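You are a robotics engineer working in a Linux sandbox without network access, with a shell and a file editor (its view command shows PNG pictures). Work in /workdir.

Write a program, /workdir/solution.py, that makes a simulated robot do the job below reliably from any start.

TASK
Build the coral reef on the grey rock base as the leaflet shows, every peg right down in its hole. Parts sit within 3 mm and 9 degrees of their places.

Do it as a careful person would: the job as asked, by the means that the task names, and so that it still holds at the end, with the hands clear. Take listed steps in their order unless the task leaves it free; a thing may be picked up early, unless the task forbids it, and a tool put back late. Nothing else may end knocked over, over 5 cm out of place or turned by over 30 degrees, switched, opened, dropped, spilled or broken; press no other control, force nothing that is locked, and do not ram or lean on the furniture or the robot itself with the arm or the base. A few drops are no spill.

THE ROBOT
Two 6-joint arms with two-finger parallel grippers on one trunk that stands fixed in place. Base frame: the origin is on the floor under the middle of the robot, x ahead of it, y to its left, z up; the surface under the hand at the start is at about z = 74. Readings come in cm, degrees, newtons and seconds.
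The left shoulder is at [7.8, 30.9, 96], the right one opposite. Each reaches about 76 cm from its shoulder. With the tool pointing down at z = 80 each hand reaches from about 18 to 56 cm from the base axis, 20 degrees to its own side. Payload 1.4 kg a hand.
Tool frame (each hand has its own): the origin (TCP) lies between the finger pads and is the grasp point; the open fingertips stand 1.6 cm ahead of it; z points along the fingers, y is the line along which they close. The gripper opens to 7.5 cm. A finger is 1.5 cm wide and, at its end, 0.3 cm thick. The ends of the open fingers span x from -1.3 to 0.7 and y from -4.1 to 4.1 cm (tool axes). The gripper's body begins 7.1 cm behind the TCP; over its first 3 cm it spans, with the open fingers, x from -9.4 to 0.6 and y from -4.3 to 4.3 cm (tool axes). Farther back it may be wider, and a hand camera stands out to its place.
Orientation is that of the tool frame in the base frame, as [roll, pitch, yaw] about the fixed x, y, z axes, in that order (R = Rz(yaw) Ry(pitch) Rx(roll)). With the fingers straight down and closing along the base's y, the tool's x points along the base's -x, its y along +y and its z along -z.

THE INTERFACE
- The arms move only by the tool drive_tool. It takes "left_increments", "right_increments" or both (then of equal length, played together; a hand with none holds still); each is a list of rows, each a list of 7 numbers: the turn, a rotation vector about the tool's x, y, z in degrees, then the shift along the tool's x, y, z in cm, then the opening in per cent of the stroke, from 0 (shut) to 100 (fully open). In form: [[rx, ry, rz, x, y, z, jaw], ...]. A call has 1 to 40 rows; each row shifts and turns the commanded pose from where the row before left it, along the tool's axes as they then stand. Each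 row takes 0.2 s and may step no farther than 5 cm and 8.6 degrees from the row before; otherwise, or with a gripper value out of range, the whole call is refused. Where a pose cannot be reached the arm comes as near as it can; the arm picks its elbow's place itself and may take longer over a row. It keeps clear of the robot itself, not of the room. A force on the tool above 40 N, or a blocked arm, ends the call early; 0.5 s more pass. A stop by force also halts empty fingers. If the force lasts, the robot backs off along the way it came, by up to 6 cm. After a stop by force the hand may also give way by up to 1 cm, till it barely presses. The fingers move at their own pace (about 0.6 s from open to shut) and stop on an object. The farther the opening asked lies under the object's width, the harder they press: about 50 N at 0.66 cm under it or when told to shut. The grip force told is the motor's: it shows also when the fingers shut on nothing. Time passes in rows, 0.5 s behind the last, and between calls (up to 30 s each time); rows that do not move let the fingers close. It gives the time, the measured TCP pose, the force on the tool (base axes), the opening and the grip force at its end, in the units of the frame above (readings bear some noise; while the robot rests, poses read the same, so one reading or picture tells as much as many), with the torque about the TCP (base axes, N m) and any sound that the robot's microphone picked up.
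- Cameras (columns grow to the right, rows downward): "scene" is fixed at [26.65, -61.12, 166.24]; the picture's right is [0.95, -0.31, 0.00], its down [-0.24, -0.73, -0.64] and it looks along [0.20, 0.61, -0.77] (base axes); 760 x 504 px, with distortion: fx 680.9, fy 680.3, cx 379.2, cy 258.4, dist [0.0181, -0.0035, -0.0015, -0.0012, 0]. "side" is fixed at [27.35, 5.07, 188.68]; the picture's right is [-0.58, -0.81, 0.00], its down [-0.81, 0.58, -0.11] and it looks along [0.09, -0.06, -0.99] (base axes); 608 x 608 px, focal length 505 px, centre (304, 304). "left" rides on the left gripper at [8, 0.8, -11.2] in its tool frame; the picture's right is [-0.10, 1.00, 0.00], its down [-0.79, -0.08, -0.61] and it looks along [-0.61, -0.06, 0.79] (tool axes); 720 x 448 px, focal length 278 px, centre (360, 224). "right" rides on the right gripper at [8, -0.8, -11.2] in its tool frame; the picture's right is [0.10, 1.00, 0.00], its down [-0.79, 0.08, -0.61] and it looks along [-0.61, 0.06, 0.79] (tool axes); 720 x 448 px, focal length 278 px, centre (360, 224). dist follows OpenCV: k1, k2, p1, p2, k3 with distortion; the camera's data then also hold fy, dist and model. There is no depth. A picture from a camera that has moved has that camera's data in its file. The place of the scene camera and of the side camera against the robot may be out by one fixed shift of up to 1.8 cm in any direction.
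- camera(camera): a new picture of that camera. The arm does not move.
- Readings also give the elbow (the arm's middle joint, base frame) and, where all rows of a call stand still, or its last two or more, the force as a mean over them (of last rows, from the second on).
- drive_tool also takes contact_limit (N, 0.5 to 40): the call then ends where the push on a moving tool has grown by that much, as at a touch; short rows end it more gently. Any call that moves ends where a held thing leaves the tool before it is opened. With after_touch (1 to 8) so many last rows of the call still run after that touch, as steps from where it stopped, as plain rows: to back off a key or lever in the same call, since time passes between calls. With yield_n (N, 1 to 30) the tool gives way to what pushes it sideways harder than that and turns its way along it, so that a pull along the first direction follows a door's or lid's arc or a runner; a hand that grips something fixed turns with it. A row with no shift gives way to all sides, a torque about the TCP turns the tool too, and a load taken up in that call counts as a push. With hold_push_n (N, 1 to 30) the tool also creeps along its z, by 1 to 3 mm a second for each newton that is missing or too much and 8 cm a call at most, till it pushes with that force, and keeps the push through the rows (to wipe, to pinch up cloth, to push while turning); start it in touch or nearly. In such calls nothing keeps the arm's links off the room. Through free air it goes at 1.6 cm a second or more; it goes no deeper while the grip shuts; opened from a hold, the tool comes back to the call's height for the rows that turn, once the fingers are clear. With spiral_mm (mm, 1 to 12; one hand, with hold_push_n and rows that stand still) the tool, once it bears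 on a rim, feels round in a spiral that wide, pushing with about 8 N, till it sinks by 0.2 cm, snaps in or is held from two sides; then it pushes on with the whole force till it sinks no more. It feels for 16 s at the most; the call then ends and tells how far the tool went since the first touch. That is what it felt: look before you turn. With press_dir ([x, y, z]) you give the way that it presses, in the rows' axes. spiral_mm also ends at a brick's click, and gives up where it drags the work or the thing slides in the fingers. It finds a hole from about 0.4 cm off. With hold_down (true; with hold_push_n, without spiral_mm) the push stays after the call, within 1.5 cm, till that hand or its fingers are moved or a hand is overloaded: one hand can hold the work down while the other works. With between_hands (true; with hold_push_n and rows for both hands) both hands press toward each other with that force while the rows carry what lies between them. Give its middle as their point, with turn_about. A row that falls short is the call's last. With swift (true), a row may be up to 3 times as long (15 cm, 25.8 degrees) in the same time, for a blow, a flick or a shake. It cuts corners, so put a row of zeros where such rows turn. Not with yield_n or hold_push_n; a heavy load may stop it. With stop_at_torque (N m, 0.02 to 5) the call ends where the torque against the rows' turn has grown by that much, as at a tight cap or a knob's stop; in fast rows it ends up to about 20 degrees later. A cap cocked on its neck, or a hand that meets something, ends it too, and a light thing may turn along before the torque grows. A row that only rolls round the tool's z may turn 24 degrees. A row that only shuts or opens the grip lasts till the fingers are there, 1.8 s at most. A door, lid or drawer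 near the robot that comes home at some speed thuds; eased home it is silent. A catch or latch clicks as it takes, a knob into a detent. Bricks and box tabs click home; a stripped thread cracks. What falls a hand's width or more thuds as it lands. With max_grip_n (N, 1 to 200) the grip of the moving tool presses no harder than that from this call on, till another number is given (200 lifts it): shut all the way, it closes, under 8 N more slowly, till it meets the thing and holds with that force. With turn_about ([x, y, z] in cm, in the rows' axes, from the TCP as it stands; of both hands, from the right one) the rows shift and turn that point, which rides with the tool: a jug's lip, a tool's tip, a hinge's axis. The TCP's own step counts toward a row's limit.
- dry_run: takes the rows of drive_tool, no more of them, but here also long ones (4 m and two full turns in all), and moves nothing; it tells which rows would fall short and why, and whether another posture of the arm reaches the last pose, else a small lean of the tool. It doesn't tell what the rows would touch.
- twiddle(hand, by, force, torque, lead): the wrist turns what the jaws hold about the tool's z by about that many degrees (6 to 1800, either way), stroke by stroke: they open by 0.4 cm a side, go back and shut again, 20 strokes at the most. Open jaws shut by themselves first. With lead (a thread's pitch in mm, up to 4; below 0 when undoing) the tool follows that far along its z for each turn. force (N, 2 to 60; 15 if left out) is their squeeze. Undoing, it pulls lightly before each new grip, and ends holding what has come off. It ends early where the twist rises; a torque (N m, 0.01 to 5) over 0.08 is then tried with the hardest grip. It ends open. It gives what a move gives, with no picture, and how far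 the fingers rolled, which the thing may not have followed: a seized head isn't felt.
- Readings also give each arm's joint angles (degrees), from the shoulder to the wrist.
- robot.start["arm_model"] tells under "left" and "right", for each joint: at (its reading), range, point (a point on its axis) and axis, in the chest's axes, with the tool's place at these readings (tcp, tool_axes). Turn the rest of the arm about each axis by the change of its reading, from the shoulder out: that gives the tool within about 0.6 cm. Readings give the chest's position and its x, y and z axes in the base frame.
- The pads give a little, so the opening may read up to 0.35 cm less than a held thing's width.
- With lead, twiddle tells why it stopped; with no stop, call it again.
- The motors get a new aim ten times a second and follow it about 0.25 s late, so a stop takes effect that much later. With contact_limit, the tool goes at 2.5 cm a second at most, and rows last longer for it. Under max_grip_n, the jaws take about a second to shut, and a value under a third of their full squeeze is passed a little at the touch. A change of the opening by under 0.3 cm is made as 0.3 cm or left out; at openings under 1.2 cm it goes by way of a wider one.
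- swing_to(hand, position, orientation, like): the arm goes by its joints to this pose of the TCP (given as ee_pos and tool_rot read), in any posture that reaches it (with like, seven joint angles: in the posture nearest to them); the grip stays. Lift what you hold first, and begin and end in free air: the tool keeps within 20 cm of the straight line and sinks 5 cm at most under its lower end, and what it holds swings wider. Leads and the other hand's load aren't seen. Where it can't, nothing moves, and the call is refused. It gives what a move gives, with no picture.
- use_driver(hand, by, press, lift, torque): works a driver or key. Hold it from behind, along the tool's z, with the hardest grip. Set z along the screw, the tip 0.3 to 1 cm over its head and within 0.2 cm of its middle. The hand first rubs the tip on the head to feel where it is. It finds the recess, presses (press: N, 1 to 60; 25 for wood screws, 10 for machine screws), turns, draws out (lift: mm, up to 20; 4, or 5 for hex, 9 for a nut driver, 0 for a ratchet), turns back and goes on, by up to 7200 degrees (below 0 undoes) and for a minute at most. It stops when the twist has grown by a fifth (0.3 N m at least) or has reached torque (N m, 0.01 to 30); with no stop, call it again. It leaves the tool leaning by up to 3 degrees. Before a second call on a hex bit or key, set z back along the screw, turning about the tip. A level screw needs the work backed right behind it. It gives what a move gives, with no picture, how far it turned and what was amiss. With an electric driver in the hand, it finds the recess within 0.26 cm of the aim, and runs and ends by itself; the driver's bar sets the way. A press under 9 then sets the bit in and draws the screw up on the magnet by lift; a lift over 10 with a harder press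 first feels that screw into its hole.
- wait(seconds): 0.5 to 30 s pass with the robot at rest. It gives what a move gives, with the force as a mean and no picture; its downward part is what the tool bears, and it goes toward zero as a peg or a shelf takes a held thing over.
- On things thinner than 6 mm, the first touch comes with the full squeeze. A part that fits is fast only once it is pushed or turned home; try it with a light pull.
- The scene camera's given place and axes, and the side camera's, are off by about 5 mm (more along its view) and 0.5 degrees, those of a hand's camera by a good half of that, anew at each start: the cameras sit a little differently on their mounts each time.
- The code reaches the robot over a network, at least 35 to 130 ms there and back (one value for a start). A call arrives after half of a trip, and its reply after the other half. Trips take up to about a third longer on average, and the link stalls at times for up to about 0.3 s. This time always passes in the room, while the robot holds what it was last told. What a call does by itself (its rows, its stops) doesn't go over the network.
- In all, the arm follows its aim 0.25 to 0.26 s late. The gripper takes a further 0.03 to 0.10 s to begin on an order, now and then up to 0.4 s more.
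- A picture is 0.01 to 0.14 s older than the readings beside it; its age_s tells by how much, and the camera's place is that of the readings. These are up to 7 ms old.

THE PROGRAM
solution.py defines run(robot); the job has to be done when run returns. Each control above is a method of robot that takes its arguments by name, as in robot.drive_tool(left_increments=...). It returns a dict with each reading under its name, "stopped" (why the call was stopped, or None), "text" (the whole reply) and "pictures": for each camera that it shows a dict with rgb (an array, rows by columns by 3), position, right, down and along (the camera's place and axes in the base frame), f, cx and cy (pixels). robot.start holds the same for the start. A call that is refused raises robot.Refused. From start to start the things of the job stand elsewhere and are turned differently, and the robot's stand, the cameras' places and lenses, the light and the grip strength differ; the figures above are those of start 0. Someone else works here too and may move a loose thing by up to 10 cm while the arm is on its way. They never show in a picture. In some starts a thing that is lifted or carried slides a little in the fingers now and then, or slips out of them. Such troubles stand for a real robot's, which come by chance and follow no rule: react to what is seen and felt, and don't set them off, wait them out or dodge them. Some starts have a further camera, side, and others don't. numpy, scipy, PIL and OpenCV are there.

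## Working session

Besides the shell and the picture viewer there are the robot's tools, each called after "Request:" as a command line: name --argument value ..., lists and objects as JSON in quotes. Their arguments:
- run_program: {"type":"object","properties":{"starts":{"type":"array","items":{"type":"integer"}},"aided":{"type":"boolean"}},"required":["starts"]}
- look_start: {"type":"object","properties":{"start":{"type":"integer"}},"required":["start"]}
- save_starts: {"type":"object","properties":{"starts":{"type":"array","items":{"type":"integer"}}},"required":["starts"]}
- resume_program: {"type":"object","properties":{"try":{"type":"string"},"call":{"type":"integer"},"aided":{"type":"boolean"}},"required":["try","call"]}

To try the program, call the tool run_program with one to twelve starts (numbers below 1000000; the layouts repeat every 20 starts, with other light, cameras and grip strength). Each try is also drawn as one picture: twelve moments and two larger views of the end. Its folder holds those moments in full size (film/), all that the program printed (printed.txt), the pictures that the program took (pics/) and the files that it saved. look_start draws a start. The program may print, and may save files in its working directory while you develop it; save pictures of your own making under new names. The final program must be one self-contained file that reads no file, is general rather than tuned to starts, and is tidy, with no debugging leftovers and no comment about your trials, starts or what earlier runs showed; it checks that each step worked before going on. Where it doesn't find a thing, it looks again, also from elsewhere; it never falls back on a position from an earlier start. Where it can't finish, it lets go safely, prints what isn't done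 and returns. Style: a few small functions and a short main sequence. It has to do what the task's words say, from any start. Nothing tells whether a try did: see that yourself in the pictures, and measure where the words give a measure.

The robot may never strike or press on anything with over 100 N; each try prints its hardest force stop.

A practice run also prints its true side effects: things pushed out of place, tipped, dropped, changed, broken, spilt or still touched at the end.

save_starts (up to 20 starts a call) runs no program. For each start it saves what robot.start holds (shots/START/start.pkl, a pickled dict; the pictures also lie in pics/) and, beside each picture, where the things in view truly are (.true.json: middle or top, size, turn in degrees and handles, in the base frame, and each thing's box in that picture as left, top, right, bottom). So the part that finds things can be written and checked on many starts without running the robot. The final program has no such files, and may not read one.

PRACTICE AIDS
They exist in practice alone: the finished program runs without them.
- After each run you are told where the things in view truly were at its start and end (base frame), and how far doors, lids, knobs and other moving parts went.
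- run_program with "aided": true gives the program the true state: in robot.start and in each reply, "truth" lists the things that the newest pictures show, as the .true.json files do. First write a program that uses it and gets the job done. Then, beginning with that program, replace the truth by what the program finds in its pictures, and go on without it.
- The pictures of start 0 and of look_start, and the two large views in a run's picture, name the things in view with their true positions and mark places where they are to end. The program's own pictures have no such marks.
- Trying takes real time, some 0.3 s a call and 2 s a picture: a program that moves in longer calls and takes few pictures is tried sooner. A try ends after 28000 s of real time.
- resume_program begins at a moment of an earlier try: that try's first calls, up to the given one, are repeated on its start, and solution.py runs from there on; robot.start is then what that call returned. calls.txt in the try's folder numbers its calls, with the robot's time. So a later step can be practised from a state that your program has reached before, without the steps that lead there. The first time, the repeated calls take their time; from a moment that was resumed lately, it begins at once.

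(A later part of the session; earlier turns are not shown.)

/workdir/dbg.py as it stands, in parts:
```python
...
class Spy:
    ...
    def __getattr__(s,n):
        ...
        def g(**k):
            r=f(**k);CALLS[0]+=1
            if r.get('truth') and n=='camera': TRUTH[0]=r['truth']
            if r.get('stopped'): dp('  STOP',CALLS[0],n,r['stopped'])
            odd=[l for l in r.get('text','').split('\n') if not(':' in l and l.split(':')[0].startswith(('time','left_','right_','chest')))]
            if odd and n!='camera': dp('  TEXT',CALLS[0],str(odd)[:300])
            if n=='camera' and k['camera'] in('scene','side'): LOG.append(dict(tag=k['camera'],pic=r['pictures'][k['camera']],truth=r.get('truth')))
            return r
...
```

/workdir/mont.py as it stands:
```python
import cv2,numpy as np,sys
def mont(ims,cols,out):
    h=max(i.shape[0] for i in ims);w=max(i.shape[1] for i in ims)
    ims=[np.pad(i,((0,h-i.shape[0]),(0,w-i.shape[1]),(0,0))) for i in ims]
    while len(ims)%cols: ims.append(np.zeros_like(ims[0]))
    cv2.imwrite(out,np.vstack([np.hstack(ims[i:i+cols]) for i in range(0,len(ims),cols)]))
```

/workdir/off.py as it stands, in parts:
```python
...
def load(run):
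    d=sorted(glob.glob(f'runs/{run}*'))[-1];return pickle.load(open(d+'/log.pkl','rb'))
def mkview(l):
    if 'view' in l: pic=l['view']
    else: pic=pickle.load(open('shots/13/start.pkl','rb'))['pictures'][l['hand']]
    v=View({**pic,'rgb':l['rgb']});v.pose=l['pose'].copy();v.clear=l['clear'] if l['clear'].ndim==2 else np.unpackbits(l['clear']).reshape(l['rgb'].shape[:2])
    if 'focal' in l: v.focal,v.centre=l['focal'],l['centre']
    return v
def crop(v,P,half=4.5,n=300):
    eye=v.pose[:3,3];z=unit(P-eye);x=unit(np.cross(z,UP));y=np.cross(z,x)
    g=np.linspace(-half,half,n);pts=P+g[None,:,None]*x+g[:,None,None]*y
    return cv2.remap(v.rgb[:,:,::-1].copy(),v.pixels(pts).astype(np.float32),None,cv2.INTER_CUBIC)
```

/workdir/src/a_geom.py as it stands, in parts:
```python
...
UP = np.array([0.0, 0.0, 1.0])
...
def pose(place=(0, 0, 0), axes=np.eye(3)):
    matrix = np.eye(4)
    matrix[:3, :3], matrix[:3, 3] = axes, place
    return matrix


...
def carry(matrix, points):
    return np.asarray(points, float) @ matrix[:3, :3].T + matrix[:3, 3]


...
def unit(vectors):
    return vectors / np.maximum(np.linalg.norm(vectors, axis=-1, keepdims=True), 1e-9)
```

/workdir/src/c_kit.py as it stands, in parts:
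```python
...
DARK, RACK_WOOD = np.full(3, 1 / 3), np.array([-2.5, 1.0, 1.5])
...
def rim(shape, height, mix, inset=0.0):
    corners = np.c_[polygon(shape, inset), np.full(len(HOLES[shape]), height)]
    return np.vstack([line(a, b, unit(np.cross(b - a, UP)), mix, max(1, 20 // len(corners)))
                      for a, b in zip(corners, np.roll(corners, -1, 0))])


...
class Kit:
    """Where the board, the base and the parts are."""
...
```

Request:
run_program --starts '[15,16,17,18,19,123,249,1002,4365,70007,88811,523454]'

```text
start 15: the program ran to its end; ended at 814 s after 618 calls; force stops 0; side effects: none; picture: runs/011_start15/film.png
truly, at the start (base frame, cm): rock base middle [50.5, 12.0, 76.6], turned -90.0 degrees; cup coral middle [54.3, 39.4, 77.6], turned -60.0 degrees; tube sponge middle [54.3, 46.4, 79.0], turned -105.0 degrees; tube sponge middle [54.1, -22.6, 79.0], turned -90.0 degrees; staghorn coral middle [45.8, 39.5, 79.1], turned -65.0 degrees; staghorn coral middle [54.1, -15.6, 79.1], turned -75.0 degrees; sea fan middle [45.6, -15.5, 79.1], turned -80.0 degrees; brain coral middle [45.7, 32.5, 77.9], turned -90.0 degrees; sea urchin middle [45.8, 46.5, 77.7], turned -110.0 degrees; sea anemone middle [45.6, -8.5, 77.8], turned -115.0 degrees; plate coral middle [45.6, -22.6, 78.0], turned -70.0 degrees; rock pillar middle [54.2, 32.4, 78.1], turned -75.0 degrees; rock pillar middle [54.1, -8.6, 78.1], turned -120.0 degrees; rock ledge middle [64.7, 11.9, 77.1], turned -90.0 degrees
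truly, at the end (base frame, cm): rock base middle [50.5, 12.0, 76.6], turned -90.0 degrees; cup coral middle [53.7, 11.9, 79.0], turned -89.0 degrees; tube sponge middle [53.0, 23.7, 80.4], turned -90.0 degrees; tube sponge middle [52.9, 0.1, 80.4], turned -92.0 degrees; staghorn coral middle [53.8, 17.8, 86.9], turned -90.0 degrees; staghorn coral middle [53.8, 5.9, 86.9], turned -90.0 degrees; sea fan middle [53.8, 11.8, 86.9], turned -90.0 degrees; brain coral middle [46.7, 21.3, 79.3], turned -90.0 degrees; sea urchin middle [46.1, 15.1, 79.1], turned -90.0 degrees; sea anemone middle [46.0, 8.9, 79.2], turned -90.0 degrees; plate coral middle [46.7, 2.7, 79.4], turned -91.0 degrees; rock pillar middle [53.8, 17.4, 79.5], turned -90.0 degrees; rock pillar middle [53.7, 6.4, 79.5], turned -90.0 degrees; rock ledge middle [53.8, 11.9, 82.7], turned -90.0 degrees; reef ware board middle [57.2, 11.9, 75.3], turned -90.0 degrees
not built: []

start 16: the program ran to its end; ended at 766 s after 595 calls; force stops 0; side effects: none; picture: runs/011_start16/film.png
truly, at the start (base frame, cm): rock base middle [50.3, 12.2, 76.6], turned -90.0 degrees; cup coral middle [53.9, 39.6, 77.6], turned -60.0 degrees; tube sponge middle [53.9, 46.6, 79.0], turned -105.0 degrees; tube sponge middle [54.1, -22.4, 79.0], turned -90.0 degrees; staghorn coral middle [45.4, 39.6, 79.1], turned -65.0 degrees; staghorn coral middle [54.1, -15.4, 79.1], turned -75.0 degrees; sea fan middle [45.6, -15.4, 79.1], turned -80.0 degrees; brain coral middle [45.4, 32.6, 77.9], turned -90.0 degrees; sea urchin middle [45.4, 46.6, 77.7], turned -110.0 degrees; sea anemone middle [45.6, -8.4, 77.8], turned -115.0 degrees; plate coral middle [45.7, -22.4, 78.0], turned -70.0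 degrees; rock pillar middle [53.9, 32.6, 78.1], turned -75.0 degrees; rock pillar middle [54.1, -8.4, 78.1], turned -120.0 degrees; rock ledge middle [64.5, 12.2, 77.1], turned -90.0 degrees
truly, at the end (base frame, cm): rock base middle [50.3, 12.2, 76.6], turned -90.0 degrees; cup coral middle [53.5, 12.1, 79.0], turned -90.0 degrees; tube sponge middle [52.7, 23.9, 80.4], turned -75.0 degrees; tube sponge middle [52.8, 0.3, 80.4], turned -92.0 degrees; staghorn coral middle [60.4, 11.1, 76.3], turned 167.0 degrees; staghorn coral middle [53.4, 6.0, 85.9], turned -90.0 degrees; sea fan middle [60.2, 16.8, 77.0], turned -56.0 degrees; brain coral middle [46.5, 21.4, 79.3], turned -90.0 degrees; sea urchin middle [45.8, 15.2, 79.1], turned -89.0 degrees; sea anemone middle [45.8, 9.1, 79.2], turned -90.0 degrees; plate coral middle [46.6, 2.8, 79.4], turned -90.0 degrees; rock pillar middle [53.5, 17.7, 79.5], turned -90.0 degrees; rock pillar middle [53.6, 6.7, 79.5], turned -90.0 degrees; rock ledge middle [64.5, 12.1, 77.1], turned -89.0 degrees; reef ware board middle [57.0, 12.1, 75.3], turned -90.0 degrees
rock ledge: the fingers did not close on the part
rock ledge: the hand is held up
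rock ledge: the fingers did not close on the part
not built: ['rock ledge']

start 17: the program ran to its end; ended at 792 s after 628 calls; force stops 0; side effects: none; picture: runs/011_start17/film.png
truly, at the start (base frame, cm): rock base middle [50.8, 13.0, 76.6], turned -90.0 degrees; cup coral middle [54.5, 40.5, 77.6], turned -60.0 degrees; tube sponge middle [54.5, 47.5, 79.0], turned -105.0 degrees; tube sponge middle [54.5, -21.5, 79.0], turned -90.0 degrees; staghorn coral middle [46.0, 40.5, 79.1], turned -65.0 degrees; staghorn coral middle [54.5, -14.5, 79.1], turned -75.0 degrees; sea fan middle [46.0, -14.5, 79.1], turned -80.0 degrees; brain coral middle [46.0, 33.5, 77.9], turned -90.0 degrees; sea urchin middle [46.0, 47.5, 77.7], turned -110.0 degrees; sea anemone middle [46.0, -7.5, 77.8], turned -115.0 degrees; plate coral middle [46.0, -21.5, 78.0], turned -70.0 degrees; rock pillar middle [54.5, 33.5, 78.1], turned -75.0 degrees; rock pillar middle [54.5, -7.5, 78.1], turned -120.0 degrees; rock ledge middle [65.0, 13.0, 77.1], turned -90.0 degrees
truly, at the end (base frame, cm): rock base middle [50.8, 13.1, 76.6], turned -90.0 degrees; cup coral middle [54.0, 13.0, 79.0], turned -90.0 degrees; tube sponge middle [53.3, 24.8, 80.4], turned -91.0 degrees; tube sponge middle [53.2, 1.2, 80.4], turned -92.0 degrees; staghorn coral middle [54.0, 18.9, 86.9], turned -89.0 degrees; staghorn coral middle [54.0, 7.0, 86.9], turned -90.0 degrees; sea fan middle [53.9, 12.9, 86.9], turned -90.0 degrees; brain coral middle [47.1, 22.3, 79.3], turned -90.0 degrees; sea urchin middle [46.3, 16.1, 79.1], turned -90.0 degrees; sea anemone middle [46.3, 9.9, 79.2], turned -89.0 degrees; plate coral middle [47.0, 3.7, 79.4], turned -90.0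 degrees; rock pillar middle [54.0, 18.5, 79.5], turned -91.0 degrees; rock pillar middle [54.0, 7.5, 79.5], turned -91.0 degrees; rock ledge middle [53.9, 13.0, 82.7], turned -90.0 degrees; reef ware board middle [57.5, 13.0, 75.3], turned -90.0 degrees
rock ledge: the fingers did not close on the part
rock ledge: the fingers did not close on the part
not built: []

start 18: the program crashed; ended at 451 s after 363 calls; force stops 0; side effects: none; picture: runs/011_start18/film.png
truly, at the start (base frame, cm): rock base middle [50.8, 13.0, 76.6], turned -90.0 degrees; cup coral middle [54.5, 40.5, 77.6], turned -60.0 degrees; tube sponge middle [54.5, 47.5, 79.0], turned -105.0 degrees; tube sponge middle [54.5, -21.5, 79.0], turned -90.0 degrees; staghorn coral middle [46.0, 40.5, 79.1], turned -65.0 degrees; staghorn coral middle [54.5, -14.5, 79.1], turned -75.0 degrees; sea fan middle [46.0, -14.5, 79.1], turned -80.0 degrees; brain coral middle [46.0, 33.5, 77.9], turned -90.0 degrees; sea urchin middle [46.0, 47.5, 77.7], turned -110.0 degrees; sea anemone middle [46.0, -7.5, 77.8], turned -115.0 degrees; plate coral middle [46.0, -21.5, 78.0], turned -70.0 degrees; rock pillar middle [54.5, 33.5, 78.1], turned -75.0 degrees; rock pillar middle [54.5, -7.5, 78.1], turned -120.0 degrees; rock ledge middle [65.0, 13.0, 77.1], turned -90.0 degrees; reef ware board middle [57.5, 13.0, 75.3], turned -90.0 degrees
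truly, at the end (base frame, cm): rock base middle [50.8, 13.0, 76.6], turned -90.0 degrees; cup coral middle [54.0, 12.9, 79.0], turned -90.0 degrees; tube sponge middle [53.3, 24.8, 80.4], turned -90.0 degrees; tube sponge middle [53.2, 1.2, 80.4], turned -92.0 degrees; staghorn coral middle [59.5, 10.5, 78.0], turned 53.0 degrees; staghorn coral middle [54.5, -14.5, 79.1], turned -75.0 degrees; sea fan middle [58.6, 20.8, 78.1], turned -86.0 degrees; brain coral middle [46.0, 33.5, 77.9], turned -90.0 degrees; sea urchin middle [46.0, 47.5, 77.7], turned -110.0 degrees; sea anemone middle [46.0, -7.5, 77.8], turned -115.0 degrees; plate coral middle [46.0, -21.5, 78.0], turned -70.0 degrees; rock pillar middle [54.1, 18.5, 79.5], turned -90.0 degrees; rock pillar middle [54.0, 7.5, 79.5], turned -90.0 degrees; rock ledge middle [65.0, 13.0, 77.1], turned -89.0 degrees; reef ware board middle [57.5, 13.0, 75.3], turned -90.0 degrees; coral reef leaflet middle [85.2, 13.0, 87.3], turned -90.0 degrees
rock ledge: the fingers did not close on the part
rock ledge: the hand is held up
rock ledge: the fingers did not close on the part
Traceback (most recent call last):
  File "solution.py", line 930, in run
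    try: _run(Spy(robot))
         ~~~~^^^^^^^^^^^^
  File "solution.py", line 872, in run
    build(arms, kit, part)
    ~~~~~^^^^^^^^^^^^^^^^^
  File "solution.py", line 847, in build
    _, arm, grasp, opening, _ = grips(arms, kit, part, kit.board @ part.seat, kit.base @ part.goal)[0]
                                ~~~~~~~~~~~~~~~~~~~~~~~~~~~~~~~~~~~~~~~~~~~~~~~~~~~~~~~~~~~~~~~~~~~^^^
IndexError: list index out of range

start 19: the program ran to its end; ended at 781 s after 614 calls; force stops 0; side effects: none; picture: runs/011_start19/film.png
truly, at the start (base frame, cm): rock base middle [50.8, 13.0, 76.6], turned -90.0 degrees; cup coral middle [54.5, 40.5, 77.6], turned -60.0 degrees; tube sponge middle [54.5, 47.5, 79.0], turned -105.0 degrees; tube sponge middle [54.5, -21.5, 79.0], turned -90.0 degrees; staghorn coral middle [46.0, 40.5, 79.1], turned -65.0 degrees; staghorn coral middle [54.5, -14.5, 79.1], turned -75.0 degrees; sea fan middle [46.0, -14.5, 79.1], turned -80.0 degrees; brain coral middle [46.0, 33.5, 77.9], turned -90.0 degrees; sea urchin middle [46.0, 47.5, 77.7], turned -110.0 degrees; sea anemone middle [46.0, -7.5, 77.8], turned -115.0 degrees; plate coral middle [46.0, -21.5, 78.0], turned -70.0 degrees; rock pillar middle [54.5, 33.5, 78.1], turned -75.0 degrees; rock pillar middle [54.5, -7.5, 78.1], turned -120.0 degrees; rock ledge middle [65.0, 13.0, 77.1], turned -90.0 degrees
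truly, at the end (base frame, cm): rock base middle [50.8, 13.1, 76.6], turned -90.0 degrees; cup coral middle [54.0, 13.0, 79.0], turned -89.0 degrees; tube sponge middle [53.2, 24.8, 80.4], turned -91.0 degrees; tube sponge middle [53.3, 1.2, 80.4], turned -92.0 degrees; staghorn coral middle [54.1, 19.0, 86.9], turned -90.0 degrees; staghorn coral middle [54.1, 7.1, 86.9], turned -90.0 degrees; sea fan middle [54.1, 13.0, 86.9], turned -90.0 degrees; brain coral middle [47.1, 22.3, 79.3], turned -90.0 degrees; sea urchin middle [46.3, 16.1, 79.1], turned -90.0 degrees; sea anemone middle [46.3, 9.9, 79.2], turned -90.0 degrees; plate coral middle [47.0, 3.7, 79.4], turned -91.0 degrees; rock pillar middle [54.1, 18.5, 79.5], turned -90.0 degrees; rock pillar middle [54.1, 7.5, 79.5], turned -91.0 degrees; rock ledge middle [54.1, 13.0, 82.7], turned -90.0 degrees; reef ware board middle [57.5, 13.0, 75.3], turned -90.0 degrees
not built: []

start 123: the program crashed; ended at 602 s after 485 calls; force stops 0; side effects: none; picture: runs/011_start123/film.png
truly, at the start (base frame, cm): rock base middle [50.6, 11.9, 76.6], turned -90.0 degrees; cup coral middle [54.2, 39.4, 77.6], turned -60.0 degrees; tube sponge middle [54.2, 46.4, 79.0], turned -105.0 degrees; tube sponge middle [54.4, -22.6, 79.0], turned -90.0 degrees; staghorn coral middle [45.7, 39.3, 79.1], turned -65.0 degrees; staghorn coral middle [54.4, -15.6, 79.1], turned -75.0 degrees; sea fan middle [45.9, -15.7, 79.1], turned -80.0 degrees; brain coral middle [45.7, 32.3, 77.9], turned -90.0 degrees; sea urchin middle [45.7, 46.3, 77.7], turned -110.0 degrees; sea anemone middle [45.9, -8.7, 77.8], turned -115.0 degrees; plate coral middle [45.9, -22.7, 78.0], turned -70.0 degrees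; rock pillar middle [54.2, 32.4, 78.1], turned -75.0 degrees; rock pillar middle [54.4, -8.6, 78.1], turned -120.0 degrees; rock ledge middle [64.8, 11.9, 77.1], turned -90.0 degrees
truly, at the end (base frame, cm): rock base middle [50.7, 11.9, 76.6], turned -90.0 degrees; cup coral middle [53.9, 11.8, 79.0], turned -90.0 degrees; tube sponge middle [53.0, 23.6, 80.4], turned -90.0 degrees; tube sponge middle [53.2, 0.0, 80.4], turned -91.0 degrees; staghorn coral middle [53.9, 17.7, 86.9], turned -89.0 degrees; staghorn coral middle [54.4, -15.6, 79.1], turned -75.0 degrees; sea fan middle [53.9, 11.7, 86.9], turned -90.0 degrees; brain coral middle [45.8, 32.3, 77.9], turned -90.0 degrees; sea urchin middle [45.7, 46.3, 77.7], turned -110.0 degrees; sea anemone middle [45.9, -8.7, 77.8], turned -115.0 degrees; plate coral middle [46.0, -22.7, 78.0], turned -70.0 degrees; rock pillar middle [53.9, 17.3, 79.5], turned -90.0 degrees; rock pillar middle [53.9, 6.3, 79.5], turned -90.0 degrees; rock ledge middle [53.9, 11.7, 82.7], turned -90.0 degrees; reef ware board middle [57.3, 11.9, 75.3], turned -90.0 degrees; coral reef leaflet middle [85.4, 11.0, 87.3], turned -90.0 degrees
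cup coral: the peg does not go into its hole
rock ledge: the fingers did not close on the part
rock ledge: the fingers did not close on the part
Traceback (most recent call last):
  File "solution.py", line 930, in run
    try: _run(Spy(robot))
         ~~~~^^^^^^^^^^^^
  File "solution.py", line 872, in run
    build(arms, kit, part)
    ~~~~~^^^^^^^^^^^^^^^^^
  File "solution.py", line 847, in build
    _, arm, grasp, opening, _ = grips(arms, kit, part, kit.board @ part.seat, kit.base @ part.goal)[0]
                                ~~~~~~~~~~~~~~~~~~~~~~~~~~~~~~~~~~~~~~~~~~~~~~~~~~~~~~~~~~~~~~~~~~~^^^
IndexError: list index out of range

start 249: the program ran to its end; ended at 805 s after 621 calls; force stops 0; side effects: none; picture: runs/011_start249/film.png
truly, at the start (base frame, cm): rock base middle [49.7, 12.0, 76.6], turned -91.0 degrees; cup coral middle [53.9, 39.4, 77.6], turned -61.0 degrees; tube sponge middle [54.1, 46.4, 79.0], turned -106.0 degrees; tube sponge middle [52.7, -22.6, 79.0], turned -91.0 degrees; staghorn coral middle [45.4, 39.6, 79.1], turned -66.0 degrees; staghorn coral middle [52.8, -15.6, 79.1], turned -76.0 degrees; sea fan middle [44.3, -15.4, 79.1], turned -81.0 degrees; brain coral middle [45.3, 32.6, 77.9], turned -91.0 degrees; sea urchin middle [45.6, 46.6, 77.7], turned -111.0 degrees; sea anemone middle [44.5, -8.4, 77.8], turned -116.0 degrees; plate coral middle [44.2, -22.4, 78.0], turned -71.0 degrees; rock pillar middle [53.8, 32.4, 78.1], turned -76.0 degrees; rock pillar middle [53.0, -8.6, 78.1], turned -121.0 degrees; rock ledge middle [63.9, 11.7, 77.1], turned -91.0 degrees
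truly, at the end (base frame, cm): rock base middle [49.7, 12.0, 76.6], turned -91.0 degrees; cup coral middle [52.9, 11.9, 79.0], turned -90.0 degrees; tube sponge middle [52.3, 23.7, 80.4], turned -91.0 degrees; tube sponge middle [51.9, 0.1, 80.4], turned -93.0 degrees; staghorn coral middle [53.1, 17.9, 86.9], turned -90.0 degrees; staghorn coral middle [52.9, 5.9, 86.9], turned -91.0 degrees; sea fan middle [53.0, 11.9, 86.9], turned -91.0 degrees; brain coral middle [46.1, 21.4, 79.3], turned -91.0 degrees; sea urchin middle [45.3, 15.1, 79.1], turned -91.0 degrees; sea anemone middle [45.1, 9.0, 79.2], turned -91.0 degrees; plate coral middle [45.8, 2.8, 79.4], turned -92.0 degrees; rock pillar middle [53.0, 17.4, 79.5], turned -91.0 degrees; rock pillar middle [52.8, 6.4, 79.5], turned -91.0 degrees; rock ledge middle [53.0, 11.9, 82.7], turned -91.0 degrees; reef ware board middle [56.4, 11.8, 75.3], turned -91.0 degrees
rock ledge: the fingers did not close on the part
rock ledge: the hand is held up
not built: []

start 1002: the program ran to its end; ended at 851 s after 642 calls; force stops 0; side effects: none; picture: runs/011_start1002/film.png
truly, at the start (base frame, cm): rock base middle [49.9, 13.5, 76.6], turned -91.0 degrees; cup coral middle [54.1, 40.8, 77.6], turned -61.0 degrees; tube sponge middle [54.3, 47.8, 79.0], turned -106.0 degrees; tube sponge middle [52.9, -21.1, 79.0], turned -91.0 degrees; staghorn coral middle [45.6, 41.0, 79.1], turned -66.0 degrees; staghorn coral middle [53.0, -14.1, 79.1], turned -76.0 degrees; sea fan middle [44.5, -14.0, 79.1], turned -81.0 degrees; brain coral middle [45.5, 34.0, 77.9], turned -91.0 degrees; sea urchin middle [45.8, 48.0, 77.7], turned -111.0 degrees; sea anemone middle [44.6,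 -7.0, 77.8], turned -116.0 degrees; plate coral middle [44.4, -21.0, 78.0], turned -71.0 degrees; rock pillar middle [54.0, 33.8, 78.1], turned -76.0 degrees; rock pillar middle [53.1, -7.1, 78.1], turned -121.0 degrees; rock ledge middle [64.1, 13.1, 77.1], turned -91.0 degrees
truly, at the end (base frame, cm): rock base middle [49.9, 13.5, 76.6], turned -91.0 degrees; cup coral middle [53.1, 13.3, 79.0], turned -90.0 degrees; tube sponge middle [52.6, 25.2, 80.4], turned -91.0 degrees; tube sponge middle [52.1, 1.6, 80.4], turned -93.0 degrees; staghorn coral middle [53.3, 19.5, 86.9], turned -91.0 degrees; staghorn coral middle [53.0, 7.5, 86.9], turned -91.0 degrees; sea fan middle [53.1, 13.5, 86.9], turned -91.0 degrees; brain coral middle [46.3, 22.8, 79.3], turned -91.0 degrees; sea urchin middle [45.5, 16.6, 79.1], turned -91.0 degrees; sea anemone middle [45.3, 10.5, 79.2], turned -91.0 degrees; plate coral middle [45.9, 4.2, 79.4], turned -91.0 degrees; rock pillar middle [53.2, 18.9, 79.5], turned -91.0 degrees; rock pillar middle [53.0, 7.9, 79.5], turned -91.0 degrees; rock ledge middle [53.1, 13.5, 82.7], turned -91.0 degrees; reef ware board middle [56.6, 13.3, 75.3], turned -91.0 degrees
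rock ledge: the fingers did not close on the part
rock ledge: the fingers did not close on the part
not built: []

start 4365: the program ran to its end; ended at 745 s after 604 calls; force stops 0; side effects: none; picture: runs/011_start4365/film.png
truly, at the start (base frame, cm): rock base middle [49.4, 14.1, 76.6], turned -89.0 degrees; cup coral middle [52.6, 41.6, 77.6], turned -59.0 degrees; tube sponge middle [52.5, 48.6, 79.0], turned -104.0 degrees; tube sponge middle [53.7, -20.4, 79.0], turned -89.0 degrees; staghorn coral middle [44.1, 41.4, 79.1], turned -64.0 degrees; staghorn coral middle [53.6, -13.4, 79.1], turned -74.0 degrees; sea fan middle [45.1, -13.5, 79.1], turned -79.0 degrees; brain coral middle [44.3, 34.4, 77.9], turned -89.0 degrees; sea urchin middle [44.0, 48.4, 77.7], turned -109.0 degrees; sea anemone middle [45.0, -6.5, 77.8], turned -114.0 degrees; plate coral middle [45.3, -20.6, 78.0], turned -69.0 degrees; rock pillar middle [52.8, 34.6, 78.1], turned -74.0 degrees; rock pillar middle [53.5, -6.4, 78.1], turned -119.0 degrees; rock ledge middle [63.6, 14.3, 77.1], turned -89.0 degrees
truly, at the end (base frame, cm): rock base middle [49.4, 14.1, 76.6], turned -89.0 degrees; cup coral middle [52.7, 14.1, 79.0], turned -87.0 degrees; tube sponge middle [51.7, 25.8, 80.4], turned -89.0 degrees; tube sponge middle [52.1, 2.3, 80.4], turned -91.0 degrees; staghorn coral middle [52.6, 20.0, 86.9], turned -89.0 degrees; staghorn coral middle [52.8, 8.1, 86.9], turned -89.0 degrees; sea fan middle [52.7, 14.0, 86.9], turned -89.0 degrees; brain coral middle [45.5, 23.3, 79.3], turned -89.0 degrees; sea urchin middle [44.9, 17.0, 79.1], turned -88.0 degrees; sea anemone middle [45.0, 10.9, 79.2], turned -89.0 degrees; plate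 coral middle [45.8, 4.7, 79.4], turned -89.0 degrees; rock pillar middle [52.5, 19.6, 79.5], turned -89.0 degrees; rock pillar middle [52.8, 8.6, 79.5], turned -89.0 degrees; rock ledge middle [52.6, 14.0, 82.7], turned -89.0 degrees; reef ware board middle [56.1, 14.2, 75.3], turned -89.0 degrees
not built: []

start 70007: the program ran to its end; ended at 778 s after 633 calls; force stops 0; side effects: none; picture: runs/011_start70007/film.png
truly, at the start (base frame, cm): rock base middle [49.1, 12.1, 76.6], turned -91.0 degrees; cup coral middle [53.2, 39.4, 77.6], turned -61.0 degrees; tube sponge middle [53.4, 46.4, 79.0], turned -106.0 degrees; tube sponge middle [52.3, -22.6, 79.0], turned -91.0 degrees; staghorn coral middle [44.7, 39.6, 79.1], turned -66.0 degrees; staghorn coral middle [52.4, -15.6, 79.1], turned -76.0 degrees; sea fan middle [43.9, -15.4, 79.1], turned -81.0 degrees; brain coral middle [44.6, 32.6, 77.9], turned -91.0 degrees; sea urchin middle [44.9, 46.6, 77.7], turned -111.0 degrees; sea anemone middle [44.0, -8.4, 77.8], turned -116.0 degrees; plate coral middle [43.8, -22.4, 78.0], turned -71.0 degrees; rock pillar middle [53.1, 32.4, 78.1], turned -76.0 degrees; rock pillar middle [52.5, -8.6, 78.1], turned -121.0 degrees; rock ledge middle [63.3, 11.8, 77.1], turned -91.0 degrees
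truly, at the end (base frame, cm): rock base middle [49.2, 12.1, 76.6], turned -91.0 degrees; cup coral middle [52.4, 11.9, 79.0], turned -90.0 degrees; tube sponge middle [51.8, 23.8, 80.4], turned -91.0 degrees; tube sponge middle [51.4, 0.2, 80.4], turned -93.0 degrees; staghorn coral middle [52.4, 17.9, 86.9], turned -90.0 degrees; staghorn coral middle [52.4, 6.0, 86.9], turned -91.0 degrees; sea fan middle [52.4, 11.9, 86.9], turned -90.0 degrees; brain coral middle [45.5, 21.3, 79.3], turned -91.0 degrees; sea urchin middle [44.7, 15.2, 79.1], turned -91.0 degrees; sea anemone middle [44.6, 9.0, 79.2], turned -91.0 degrees; plate coral middle [45.2, 2.8, 79.4], turned -92.0 degrees; rock pillar middle [52.4, 17.4, 79.5], turned -91.0 degrees; rock pillar middle [52.3, 6.4, 79.5], turned -91.0 degrees; rock ledge middle [52.4, 11.9, 82.7], turned -90.0 degrees; reef ware board middle [55.8, 11.9, 75.3], turned -91.0 degrees
rock ledge: the hand is held up
rock ledge: the fingers did not close on the part
not built: []

start 88811: the program ran to its end; ended at 761 s after 613 calls; force stops 0; side effects: none; picture: runs/011_start88811/film.png
truly, at the start (base frame, cm): rock base middle [49.4, 11.7, 76.6], turned -89.0 degrees; cup coral middle [52.6, 39.3, 77.6], turned -59.0 degrees; tube sponge middle [52.5, 46.3, 79.0], turned -104.0 degrees; tube sponge middle [53.7, -22.7, 79.0], turned -89.0 degrees; staghorn coral middle [44.1, 39.1, 79.1], turned -64.0 degrees; staghorn coral middle [53.6, -15.7, 79.1], turned -74.0 degrees; sea fan middle [45.1, -15.9, 79.1], turned -79.0 degrees; brain coral middle [44.2, 32.1, 77.9], turned -89.0 degrees; sea urchin middle [44.0, 46.1, 77.7], turned -109.0 degrees; sea anemone middle [45.0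, -8.9, 77.8], turned -114.0 degrees; plate coral middle [45.2, -22.9, 78.0], turned -69.0 degrees; rock pillar middle [52.7, 32.3, 78.1], turned -74.0 degrees; rock pillar middle [53.4, -8.7, 78.1], turned -119.0 degrees; rock ledge middle [63.6, 11.9, 77.1], turned -89.0 degrees; reef ware board middle [56.1, 11.8, 75.3], turned -89.0 degrees
truly, at the end (base frame, cm): rock base middle [49.4, 11.8, 76.6], turned -89.0 degrees; cup coral middle [52.6, 11.7, 79.0], turned -87.0 degrees; tube sponge middle [51.6, 23.6, 80.4], turned -89.0 degrees; tube sponge middle [52.1, -0.1, 80.4], turned -90.0 degrees; staghorn coral middle [52.5, 17.8, 86.9], turned -88.0 degrees; staghorn coral middle [52.8, 5.8, 86.9], turned -89.0 degrees; sea fan middle [52.6, 11.7, 86.9], turned -89.0 degrees; brain coral middle [45.5, 20.9, 79.3], turned -89.0 degrees; sea urchin middle [44.9, 14.7, 79.1], turned -89.0 degrees; sea anemone middle [44.9, 8.6, 79.2], turned -89.0 degrees; plate coral middle [45.8, 2.3, 79.4], turned -90.0 degrees; rock pillar middle [52.5, 17.2, 79.5], turned -89.0 degrees; rock pillar middle [52.7, 6.2, 79.5], turned -89.0 degrees; rock ledge middle [52.6, 11.8, 82.7], turned -89.0 degrees; reef ware board middle [56.1, 11.8, 75.3], turned -89.0 degrees
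not built: []

start 523454: the program ran to its end; ended at 748 s after 602 calls; force stops 0; side effects: none; picture: runs/011_start523454/film.png
truly, at the start (base frame, cm): rock base middle [48.9, 12.6, 76.6], turned -90.0 degrees; cup coral middle [52.4, 40.0, 77.6], turned -60.0 degrees; tube sponge middle [52.3, 47.0, 79.0], turned -105.0 degrees; tube sponge middle [52.9, -21.9, 79.0], turned -90.0 degrees; staghorn coral middle [43.9, 40.0, 79.1], turned -65.0 degrees; staghorn coral middle [52.8, -15.0, 79.1], turned -75.0 degrees; sea fan middle [44.3, -15.0, 79.1], turned -80.0 degrees; brain coral middle [43.9, 33.0, 77.9], turned -90.0 degrees; sea urchin middle [43.8, 47.0, 77.7], turned -110.0 degrees; sea anemone middle [44.3, -8.0, 77.8], turned -115.0 degrees; plate coral middle [44.4, -22.0, 78.0], turned -70.0 degrees; rock pillar middle [52.4, 33.0, 78.1], turned -75.0 degrees; rock pillar middle [52.8, -7.9, 78.1], turned -120.0 degrees; rock ledge middle [63.1, 12.6, 77.1], turned -90.0 degrees
truly, at the end (base frame, cm): rock base middle [48.9, 12.6, 76.6], turned -90.0 degrees; cup coral middle [52.1, 12.5, 79.0], turned -89.0 degrees; tube sponge middle [51.3, 24.3, 80.4], turned -90.0 degrees; tube sponge middle [51.4, 0.8, 80.4], turned -92.0 degrees; staghorn coral middle [52.1, 18.5, 86.9], turned -89.0 degrees; staghorn coral middle [52.3, 6.6, 86.9], turned -89.0 degrees; sea fan middle [52.2, 12.5, 86.9], turned -89.0 degrees; brain coral middle [45.1, 21.8, 79.3], turned -90.0 degrees; sea urchin middle [44.4, 15.6, 79.1], turned -89.0 degrees; sea anemone middle [44.4, 9.5, 79.2], turned -90.0 degrees; plate coral middle [45.2, 3.2, 79.4], turned -89.0 degrees; rock pillar middle [52.1, 18.0, 79.5], turned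 -90.0 degrees; rock pillar middle [52.2, 7.0, 79.5], turned -89.0 degrees; rock ledge middle [52.2, 12.5, 82.7], turned -89.0 degrees; reef ware board middle [55.6, 12.6, 75.3], turned -90.0 degrees
not built: []
```

```bash
cd /workdir; grep -A24 "^tube sponge" runs/011_start16/out.txt | head -22 | cut -c1-200; echo; sed -n 1,45p runs/011_start123/out.txt | cut -c1-200
```

```text
tube sponge call 149 left [-15.    30.     0.     1.37   0.    35.52   1.77]
  TEXT 150 ["right joints allow a turn about the tool's z of: [150.0, -100.0]"]
  TEXT 151 ["left joints allow a turn about the tool's z of: [60.0, -170.0]"]
   look 26 c 152 pick l True 255 0.79 innov [-0.36  0.03 -0.21  0.03 -0.26 -0.07] w 5.41 
  TEXT 153 ["left joints allow a turn about the tool's z of: [60.0, -170.0]"]
  TEXT 154 ["left joints allow a turn about the tool's z of: [60.0, -170.0]"]
   settle 154 F [1.5, 0.0, -0.1] w 5.41 off [-0.16  0.3   0.12 -0.05 -0.06 -0.15]
  TEXT 155 ["left joints allow a turn about the tool's z of: [60.0, -170.0]"]
  TEXT 156 ["left joints allow a turn about the tool's z of: [60.0, -170.0]"]
  TEXT 157 ["left joints allow a turn about the tool's z of: [60.0, -170.0]"]
  TEXT 158 ["left joints allow a turn about the tool's z of: [60.0, -170.0]"]
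   look 27 c 159 pick l True 112 0.69 innov [-0.03  0.08  0.1  -0.07  0.03  0.08] w 5.41 
  TEXT 160 ["left joints allow a turn about the tool's z of: [60.0, -170.0]"]
  TEXT 161 ["left joints allow a turn about the tool's z of: [60.0, -170.0]"]
  TEXT 162 ["left joints allow a turn about the tool's z of: [60.0, -170.0]"]
  TEXT 163 ["left joints allow a turn about the tool's z of: [60.0, -170.0]"]
   settle 163 F [0.8, 0.7, -0.5] w 5.41 off [ 0.18 -0.25 -0.01  0.06 -0.01  0.06]
  TEXT 164 ["left joints allow a turn about the tool's z of: [60.0, -170.0]"]
   look 28 c 165 pick l True 95 0.89 innov [-0.08  0.08  0.18 -0.08  0.09  0.02] w 2.58 
  TEXT 166 ["left joints allow a turn about the tool's z of: [60.0, -170.0]"]
  TEXT 167 ["left joints allow a turn about the tool's z of: [60.0, -170.0]"]
  TEXT 168 ["left joints allow a turn about the tool's z of: [60.0, -170.0]"]

find_base (9, array([49.53, 11.22]), np.float64(0.37104259518599453))
  TEXT 1 ["left joints allow a turn about the tool's z of: [100.0, -150.0]"]
  TEXT 2 ["right joints allow a turn about the tool's z of: [100.0, -140.0]"]
find_base (9, array([50.19, 10.54]), np.float64(-3.4563792142177703))
   look 0 c 4 get_bearings r True 270 0.86 innov [ 0.16 -1.51  0.61 -0.17 -0.24 -0.31] w 7.51 
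  TEXT 5 ["right joints allow a turn about the tool's z of: [140.0, -100.0]"]
  TEXT 6 ["left joints allow a turn about the tool's z of: [110.0, -130.0]"]
find_base (9, array([50.96, 10.98]), np.float64(0.06675696641414135))
   look 1 c 8 get_bearings l True 226 0.72 innov [ 0.24  0.02  0.02 -0.2   0.07  0.1 ] w 7.51 
cup coral call 8 left [-30.    20.     0.     1.58   0.    37.17   1.85]
  TEXT 9 ["left joints allow a turn about the tool's z of: [110.0, -130.0]"]
  TEXT 10 ["left joints allow a turn about the tool's z of: [110.0, -130.0]"]
   look 2 c 11 pick l True 97 0.70 innov [-0.13  0.18 -0.23 -0.02 -0.3  -0.15] w 4.59 
   settle 11 F [0.0, 0.3, -0.4] w 4.59 off [-0.23  0.57 -0.03  0.05 -0.19  0.01]
  TEXT 12 ["left joints allow a turn about the tool's z of: [110.0, -130.0]"]
  TEXT 13 ["left joints allow a turn about the tool's z of: [110.0, -130.0]"]
   look 3 c 14 pick l True 95 0.74 innov [-0.06 -0.05  0.1  -0.02 -0.01 -0.08] w 4.59 
  TEXT 15 ["left joints allow a turn about the tool's z of: [110.0, -130.0]"]
  TEXT 16 ["left joints allow a turn about the tool's z of: [110.0, -130.0]"]
  TEXT 17 ["left joints allow a turn about the tool's z of: [110.0, -130.0]"]
   settle 17 F [0.3, 0.5, 0.3] w 4.59 off [-0.06  0.1   0.08 -0.03  0.06  0.07]
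  TEXT 18 ["left joints allow a turn about the tool's z of: [110.0, -130.0]"]
   look 4 c 19 pick l True 70 0.71 innov [-0.1  -0.08 -0.05  0.01 -0.04  0.  ] w 2.62 
  TEXT 20 ["left joints allow a turn about the tool's z of: [110.0, -130.0]"]
  TEXT 21 ["left joints allow a turn about the tool's z of: [110.0, -130.0]"]
  TEXT 22 ["left joints allow a turn about the tool's z of: [110.0, -130.0]"]
   look 5 c 23 pick l True 104 0.71 innov [-0.    0.05  0.01 -0.   -0.08 -0.06] w 2.59 
  TEXT 24 ["left joints allow a turn about the tool's z of: [110.0, -130.0]"]
  TEXT 25 ["left joints allow a turn about the tool's z of: [110.0, -130.0]"]
  TEXT 26 ["left joints allow a turn about the tool's z of: [110.0, -130.0]"]
   look 6 c 27 place l True 120 0.55 innov [ 0.4  -0.23  0.08  0.28  0.27  0.03] w 2.59 
  TEXT 28 ["right joints allow a turn about the tool's z of: [150.0, -90.0]"]
   look 7 c 29 place r True 202 0.91 innov [-0.3  -0.8  -0.02  0.27  0.   -0.08] w 7.51 
   settle 29 F [0.8, 1.1, -0.2] w 2.59 off [ 0.64 -0.17 -0.31  0.28  0.12  0.5 ]
  TEXT 30 ["left joints allow a turn about the tool's z of: [110.0, -130.0]"]
  TEXT 31 ["left joints allow a turn about the tool's z of: [110.0, -130.0]"]
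  TEXT 32 ["left joints allow a turn about the tool's z of: [110.0, -130.0]"]
   look 8 c 33 place l True 138 0.60 innov [ 0.19 -0.03 -0.    0.07  0.08 -0.07] w 2.57 
  TEXT 34 ["left joints allow a turn about the tool's z of: [110.0, -130.0]"]
  TEXT 35 ["left joints allow a turn about the tool's z of: [110.0, -130.0]"]
   hover 35 F [0.1, 0.0, 0.3] w 2.57 off [ 0.06 -0.08  0.02  0.02  0.01  1.56]
  TEXT 36 ["left joints allow a turn about the tool's z of: [110.0, -130.0]"]
  TEXT 37 ["left joints allow a turn about the tool's z of: [110.0, -130.0]"]
  TEXT 38 ["left joints allow a turn about the tool's z of: [110.0, -130.0]"]
  TEXT 39 ["left joints allow a turn about the tool's z of: [110.0, -130.0]"]
```

```bash
cd /workdir && grep -A45 "^rock ledge call" runs/011_start16/out.txt | head -34 | cut -c1-200; grep -h -E "STOP|TEXT" runs/011_*/out.txt | sed -E 's/[0-9]+//' | cut -c1-220 | sort | uniq -c | sort -rn | head -20
```

```text
rock ledge call 242 left [-90.    40.   -18.     1.75  18.     8.19   1.59]
  TEXT 243 ["right joints allow a turn about the tool's z of: [150.0, -100.0]"]
  TEXT 244 ["left joints allow a turn about the tool's z of: [50.0, -10.0]"]
  TEXT 245 ["left joints allow a turn about the tool's z of: [50.0, -20.0]"]
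   look 42 c 246 pick l True 71 0.83 innov [ 0.17  0.04 -0.2  -0.12 -0.19 -0.11] w 6.15 
  TEXT 247 ["left joints allow a turn about the tool's z of: [50.0, -20.0]"]
  TEXT 248 ["left joints allow a turn about the tool's z of: [50.0, -20.0]"]
   settle 248 F [1.2, -0.1, 0.2] w 6.15 off [ 0.    0.12  0.13  0.08 -0.07 -0.38]
  TEXT 249 ["left joints allow a turn about the tool's z of: [50.0, -20.0]"]
   look 43 c 250 pick l True 51 0.81 innov [-0.06  0.03 -0.03 -0.02 -0.06  0.01] w 6.15 
  TEXT 251 ["left joints allow a turn about the tool's z of: [50.0, -30.0]"]
  TEXT 252 ["left joints allow a turn about the tool's z of: [50.0, -30.0]"]
  TEXT 253 ["left joints allow a turn about the tool's z of: [50.0, -30.0]"]
  TEXT 254 ["left joints allow a turn about the tool's z of: [50.0, -30.0]"]
   settle 254 F [-6.4, 0.7, 1.9] w 6.15 off [ 0.04  0.17  0.04 -0.01  0.05 -0.05]
  TEXT 255 ["left joints allow a turn about the tool's z of: [50.0, -30.0]"]
  TEXT 256 ["left joints allow a turn about the tool's z of: [50.0, -30.0]"]
PRINT rock ledge: the fingers did not close on the part
  TEXT 257 ["left joints allow a turn about the tool's z of: [50.0, -30.0]"]
  TEXT 258 ["left joints allow a turn about the tool's z of: [50.0, -20.0]"]
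rock ledge call 258 left [-90.    45.   -18.     1.36  18.    14.9    1.5 ]
  TEXT 259 ["left joints allow a turn about the tool's z of: [50.0, -20.0]"]
  TEXT 260 ["left joints allow a turn about the tool's z of: [50.0, -30.0]"]
   look 44 c 261 pick l True 77 0.70 innov [ 0.19 -0.2  -0.14  0.02  0.07 -0.02] w 6.09 
   settle 261 F [-0.5, 0.0, 0.0] w 6.09 off [ 0.88 -0.28 -0.09 -0.05  0.29  0.05]
  TEXT 262 ["left joints allow a turn about the tool's z of: [50.0, -30.0]"]
PRINT rock ledge: the hand is held up
  TEXT 263 ["left joints allow a turn about the tool's z of: [50.0, -30.0]"]
  TEXT 264 ["left joints allow a turn about the tool's z of: [50.0, -20.0]"]
rock ledge call 264 left [-90.    45.   -18.     1.36  18.    14.49   1.5 ]
  TEXT 265 ["left joints allow a turn about the tool's z of: [50.0, -30.0]"]
   look 45 c 266 pick l True 84 0.73 innov [ 0.17 -0.12  0.19  0.06  0.06  0.02] w 6.09 
  TEXT 267 ["left joints allow a turn about the tool's z of: [50.0, -30.0]"]
  TEXT 268 ["left joints allow a turn about the tool's z of: [50.0, -30.0]"]
    402   TEXT  ["left joints allow a turn about the tool's z of: [50.0, -190.0]"]
    354   TEXT  ["right joints allow a turn about the tool's z of: [110.0, -130.0]"]
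    317   TEXT  ["left joints allow a turn about the tool's z of: [100.0, -140.0]"]
    281   TEXT  ["left joints allow a turn about the tool's z of: [110.0, -130.0]"]
    268   TEXT  ["left joints allow a turn about the tool's z of: [100.0, -130.0]"]
    255   TEXT  ["right joints allow a turn about the tool's z of: [140.0, -100.0]"]
    252   TEXT  ["left joints allow a turn about the tool's z of: [60.0, -180.0]"]
    237   TEXT  ["right joints allow a turn about the tool's z of: [110.0, -120.0]"]
    222   TEXT  ["left joints allow a turn about the tool's z of: [80.0, -160.0]"]
    205   TEXT  ["right joints allow a turn about the tool's z of: [100.0, -130.0]"]
    196   TEXT  ["right joints allow a turn about the tool's z of: [150.0, -80.0]"]
    193   TEXT  ["right joints allow a turn about the tool's z of: [90.0, -150.0]"]
    180   TEXT  ["left joints allow a turn about the tool's z of: [40.0, -200.0]"]
    179   TEXT  ["left joints allow a turn about the tool's z of: [40.0, -190.0]"]
    178   TEXT  ["left joints allow a turn about the tool's z of: [80.0, -150.0]"]
    169   TEXT  ["left joints allow a turn about the tool's z of: [50.0, -30.0]"]
    144   TEXT  ["left joints allow a turn about the tool's z of: [90.0, -140.0]"]
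    143   TEXT  ["left joints allow a turn about the tool's z of: [140.0, -100.0]"]
    138   TEXT  ["left joints allow a turn about the tool's z of: [90.0, -150.0]"]
    132   TEXT  ["right joints allow a turn about the tool's z of: [160.0, -80.0]"]
```

```bash
cd /workdir && sed -i '/joints allow a turn/{/", "/!d}' runs/011_*/out.txt && sed -i "s/'left_','right_','chest')/'left_','right_','chest','left j','right j')/" dbg.py; grep -h -E "STOP|TEXT" runs/011_*/out.txt | sed -E 's/[0-9]+//' | cut -c1-220 | sort | uniq -c | sort -rn | head; grep -A15 "^tube sponge" runs/011_start16/out.txt | head -16 | cut -c1-160; echo; sed -n 16,34p runs/011_start123/out.txt | cut -c1-160; grep -h "^   down" runs/011_*/out.txt | awk '{print $2}' | sort -n | uniq -c | awk '{printf "%s(%s) ",$2,$1}'
```

```text
tube sponge call 149 left [-15.    30.     0.     1.37   0.    35.52   1.77]
   look 26 c 152 pick l True 255 0.79 innov [-0.36  0.03 -0.21  0.03 -0.26 -0.07] w 5.41 
   settle 154 F [1.5, 0.0, -0.1] w 5.41 off [-0.16  0.3   0.12 -0.05 -0.06 -0.15]
   look 27 c 159 pick l True 112 0.69 innov [-0.03  0.08  0.1  -0.07  0.03  0.08] w 5.41 
   settle 163 F [0.8, 0.7, -0.5] w 5.41 off [ 0.18 -0.25 -0.01  0.06 -0.01  0.06]
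   look 28 c 165 pick l True 95 0.89 innov [-0.08  0.08  0.18 -0.08  0.09  0.02] w 2.58 
   look 29 c 169 pick l True 150 0.72 innov [-0.03  0.17  0.17 -0.07  0.06 -0.1 ] w 2.55 
   look 30 c 172 place l True 228 0.86 innov [ 0.07 -0.   -0.05  0.04  0.08  0.02] w 2.55 
   look 31 c 174 place r True 149 0.80 innov [-0.82 -0.08 -0.37  0.1  -0.18 -0.31] w 5.41 
   settle 174 F [0.2, 0.4, -0.9] w 2.55 off [ 0.14  0.29 -0.85 -0.06  0.11  0.57]
   look 32 c 178 place l True 205 0.84 innov [ 0.04 -0.05 -0.06  0.02  0.    0.05] w 2.55 
   hover 180 F [0.3, -0.4, 1.0] w 2.55 off [-0.01  0.03 -0.18  0.03 -0.04  1.49]
   down -0.15 190 F [-2.0, 0.8, 3.3] w 2.55 off [ 0.15 -0.63 -0.08  0.13  0.09 -0.14]
   look 33 c 192 place l True 124 0.83 innov [ 0.04 -0.03 -0.02 -0.01  0.    0.03] w 5.34 
tube sponge call 196 right [30.   30.    0.    1.58  0.   46.05  1.74]
   look 34 c 199 pick r True 217 0.77 innov [ 0.93 -0.44  0.31  0.01  0.67  0.37] w 5.41 

   look 8 c 33 place l True 138 0.60 innov [ 0.19 -0.03 -0.    0.07  0.08 -0.07] w 2.57 
   hover 35 F [0.1, 0.0, 0.3] w 2.57 off [ 0.06 -0.08  0.02  0.02  0.01  1.56]
   down 0.63 44 F [-1.2, 0.0, 4.1] w 2.57 off [-0.07 -0.12 -0.01  0.01 -0.02  0.66]
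   look 9 c 50 place l True 132 0.61 innov [-0.05  0.12 -0.1  -0.01  0.02  0.01] w 2.57 
   look 10 c 51 place r True 208 0.91 innov [-0.02 -0.03  0.04 -0.    0.02 -0.01] w 7.51 
   settle 53 F [-0.5, -0.6, -0.5] w 2.57 off [-0.34 -0.23 -0.1   0.01 -0.05  0.21]
   look 11 c 57 place l True 148 0.65 innov [ 0.12 -0.01  0.09  0.02  0.04 -0.  ] w 2.57 
   hover 59 F [0.0, -1.0, 0.0] w 2.57 off [-0.01 -0.08  0.02  0.14 -0.    1.55]
   down 0.68 68 F [-1.3, 0.4, 4.9] w 2.57 off [-0.09 -0.6  -0.21  0.02 -0.04  0.69]
   look 12 c 73 place l True 121 0.55 innov [ 0.18  0.15 -0.01 -0.04  0.12 -0.09] w 2.57 
   look 13 c 74 place r True 193 0.86 innov [-0.02 -0.06  0.05 -0.01  0.03 -0.01] w 7.51 
   settle 74 F [2.7, -1.1, -0.6] w 2.57 off [ 0.14  0.36  0.09 -0.1  -0.03  0.22]
   look 14 c 78 place l True 143 0.63 innov [-0.01 -0.05 -0.07 -0.   -0.09  0.03] w 2.57 
   hover 80 F [0.4, -0.3, -0.7] w 2.57 off [ 0.03 -0.19 -0.11  0.   -0.02  1.54]
   down 0.66 89 F [-0.4, 0.2, 5.5] w 2.57 off [-0.1  -0.22 -0.15  0.08  0.04  0.69]
PRINT cup coral: the peg does not go into its hole
rock pillar call 96 left [-30.    25.     0.     3.76   0.    48.15   2.  ]
   look 15 c 99 pick l True 165 0.71 innov [-0.19 -0.09 -0.07  0.06 -0.16  0.01] w 5.37 
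   settle 100 F [0.6, -0.2, -0.1] w 5.37 off [-0.15 -0.27 -0.13  0.03  0.03  0.36]
-1.06(1) -0.99(2) -0.88(1) -0.87(1) -0.30(1) -0.26(1) -0.24(1) -0.23(2) -0.22(4) -0.21(2) -0.19(2) -0.18(3) -0.17(4) -0.16(7) -0.15(8) -0.14(6) -0.13(2) -0.12(3) -0.11(5) -0.10(15) -0.09(9) -0.08(5) -0.07(9) -0.06(10) -0.05(5) -0.04(11) -0.03(5) -0.02(2) -0.01(4) -0.00(1) 0.01(4) 0.02(1) 0.03(1) 0.04(1) 0.06(1) 0.07(1) 0.08(1) 0.12(1) 0.63(2) 0.66(1) 0.68(1) 1.13(1) 
```

```bash
cd /workdir && cat > hand.py <<'EOF'
# hand.py run idx... : crops round the held part with its predicted collar
exec(open('off.py').read())
import sys
parts=Kit(np.eye(4)).parts;o=[]
for spec in sys.argv[2:]:
    run,idx=spec.split(':');L=load(run)
    for i in map(int,idx.split(',')):
        l=L[i];v=mkview(l)
        if l['part'] is not None: p,at=parts[l['part']],l['tool']@l['held']
        elif l['others'][0][3] is not None: p,at=parts[l['others'][0][3]],l['others'][0][1]@l['others'][0][2]
        elif l['tag']=='pick': p=parts[l['states'].index('rack')];at=l['board']@p.seat
        else: p=parts[max(k for k,s in enumerate(l['states']) if s=='built')];at=l['base']@p.goal
        P=carry(at,(0,0,1.5));half=4.2 if len(p.pegs)<2 else 9;n=300;im=crop(v,P,half,n)
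        eye=v.pose[:3,3];z=unit(P-eye);x=unit(np.cross(z,UP));y=np.cross(z,x)
        for q in np.vstack([carry(at@g,rim('round',0,DARK,-.57)[:,:3]) for g in p.pegs]):
            d=q-eye;d=d/(d@z)*np.linalg.norm(P-eye);cv2.circle(im,(int((d@x/half+1)*n/2),int((d@y/half+1)*n/2)),1,(0,255,0),-1)
        cv2.putText(im,f"{run[9:]} {i} {l['tag']} {l['hand'][0]} t{l['time']:.0f}",(4,16),0,.5,(0,255,255),1);o.append(im)
mont(o,int(sys.argv[1]),'v/a.png')
EOF
python3 hand.py 6 011_start123:3,4,5,6,7,8 011_start16:28,29,30,31,32,33
```

```text
(no output)
```

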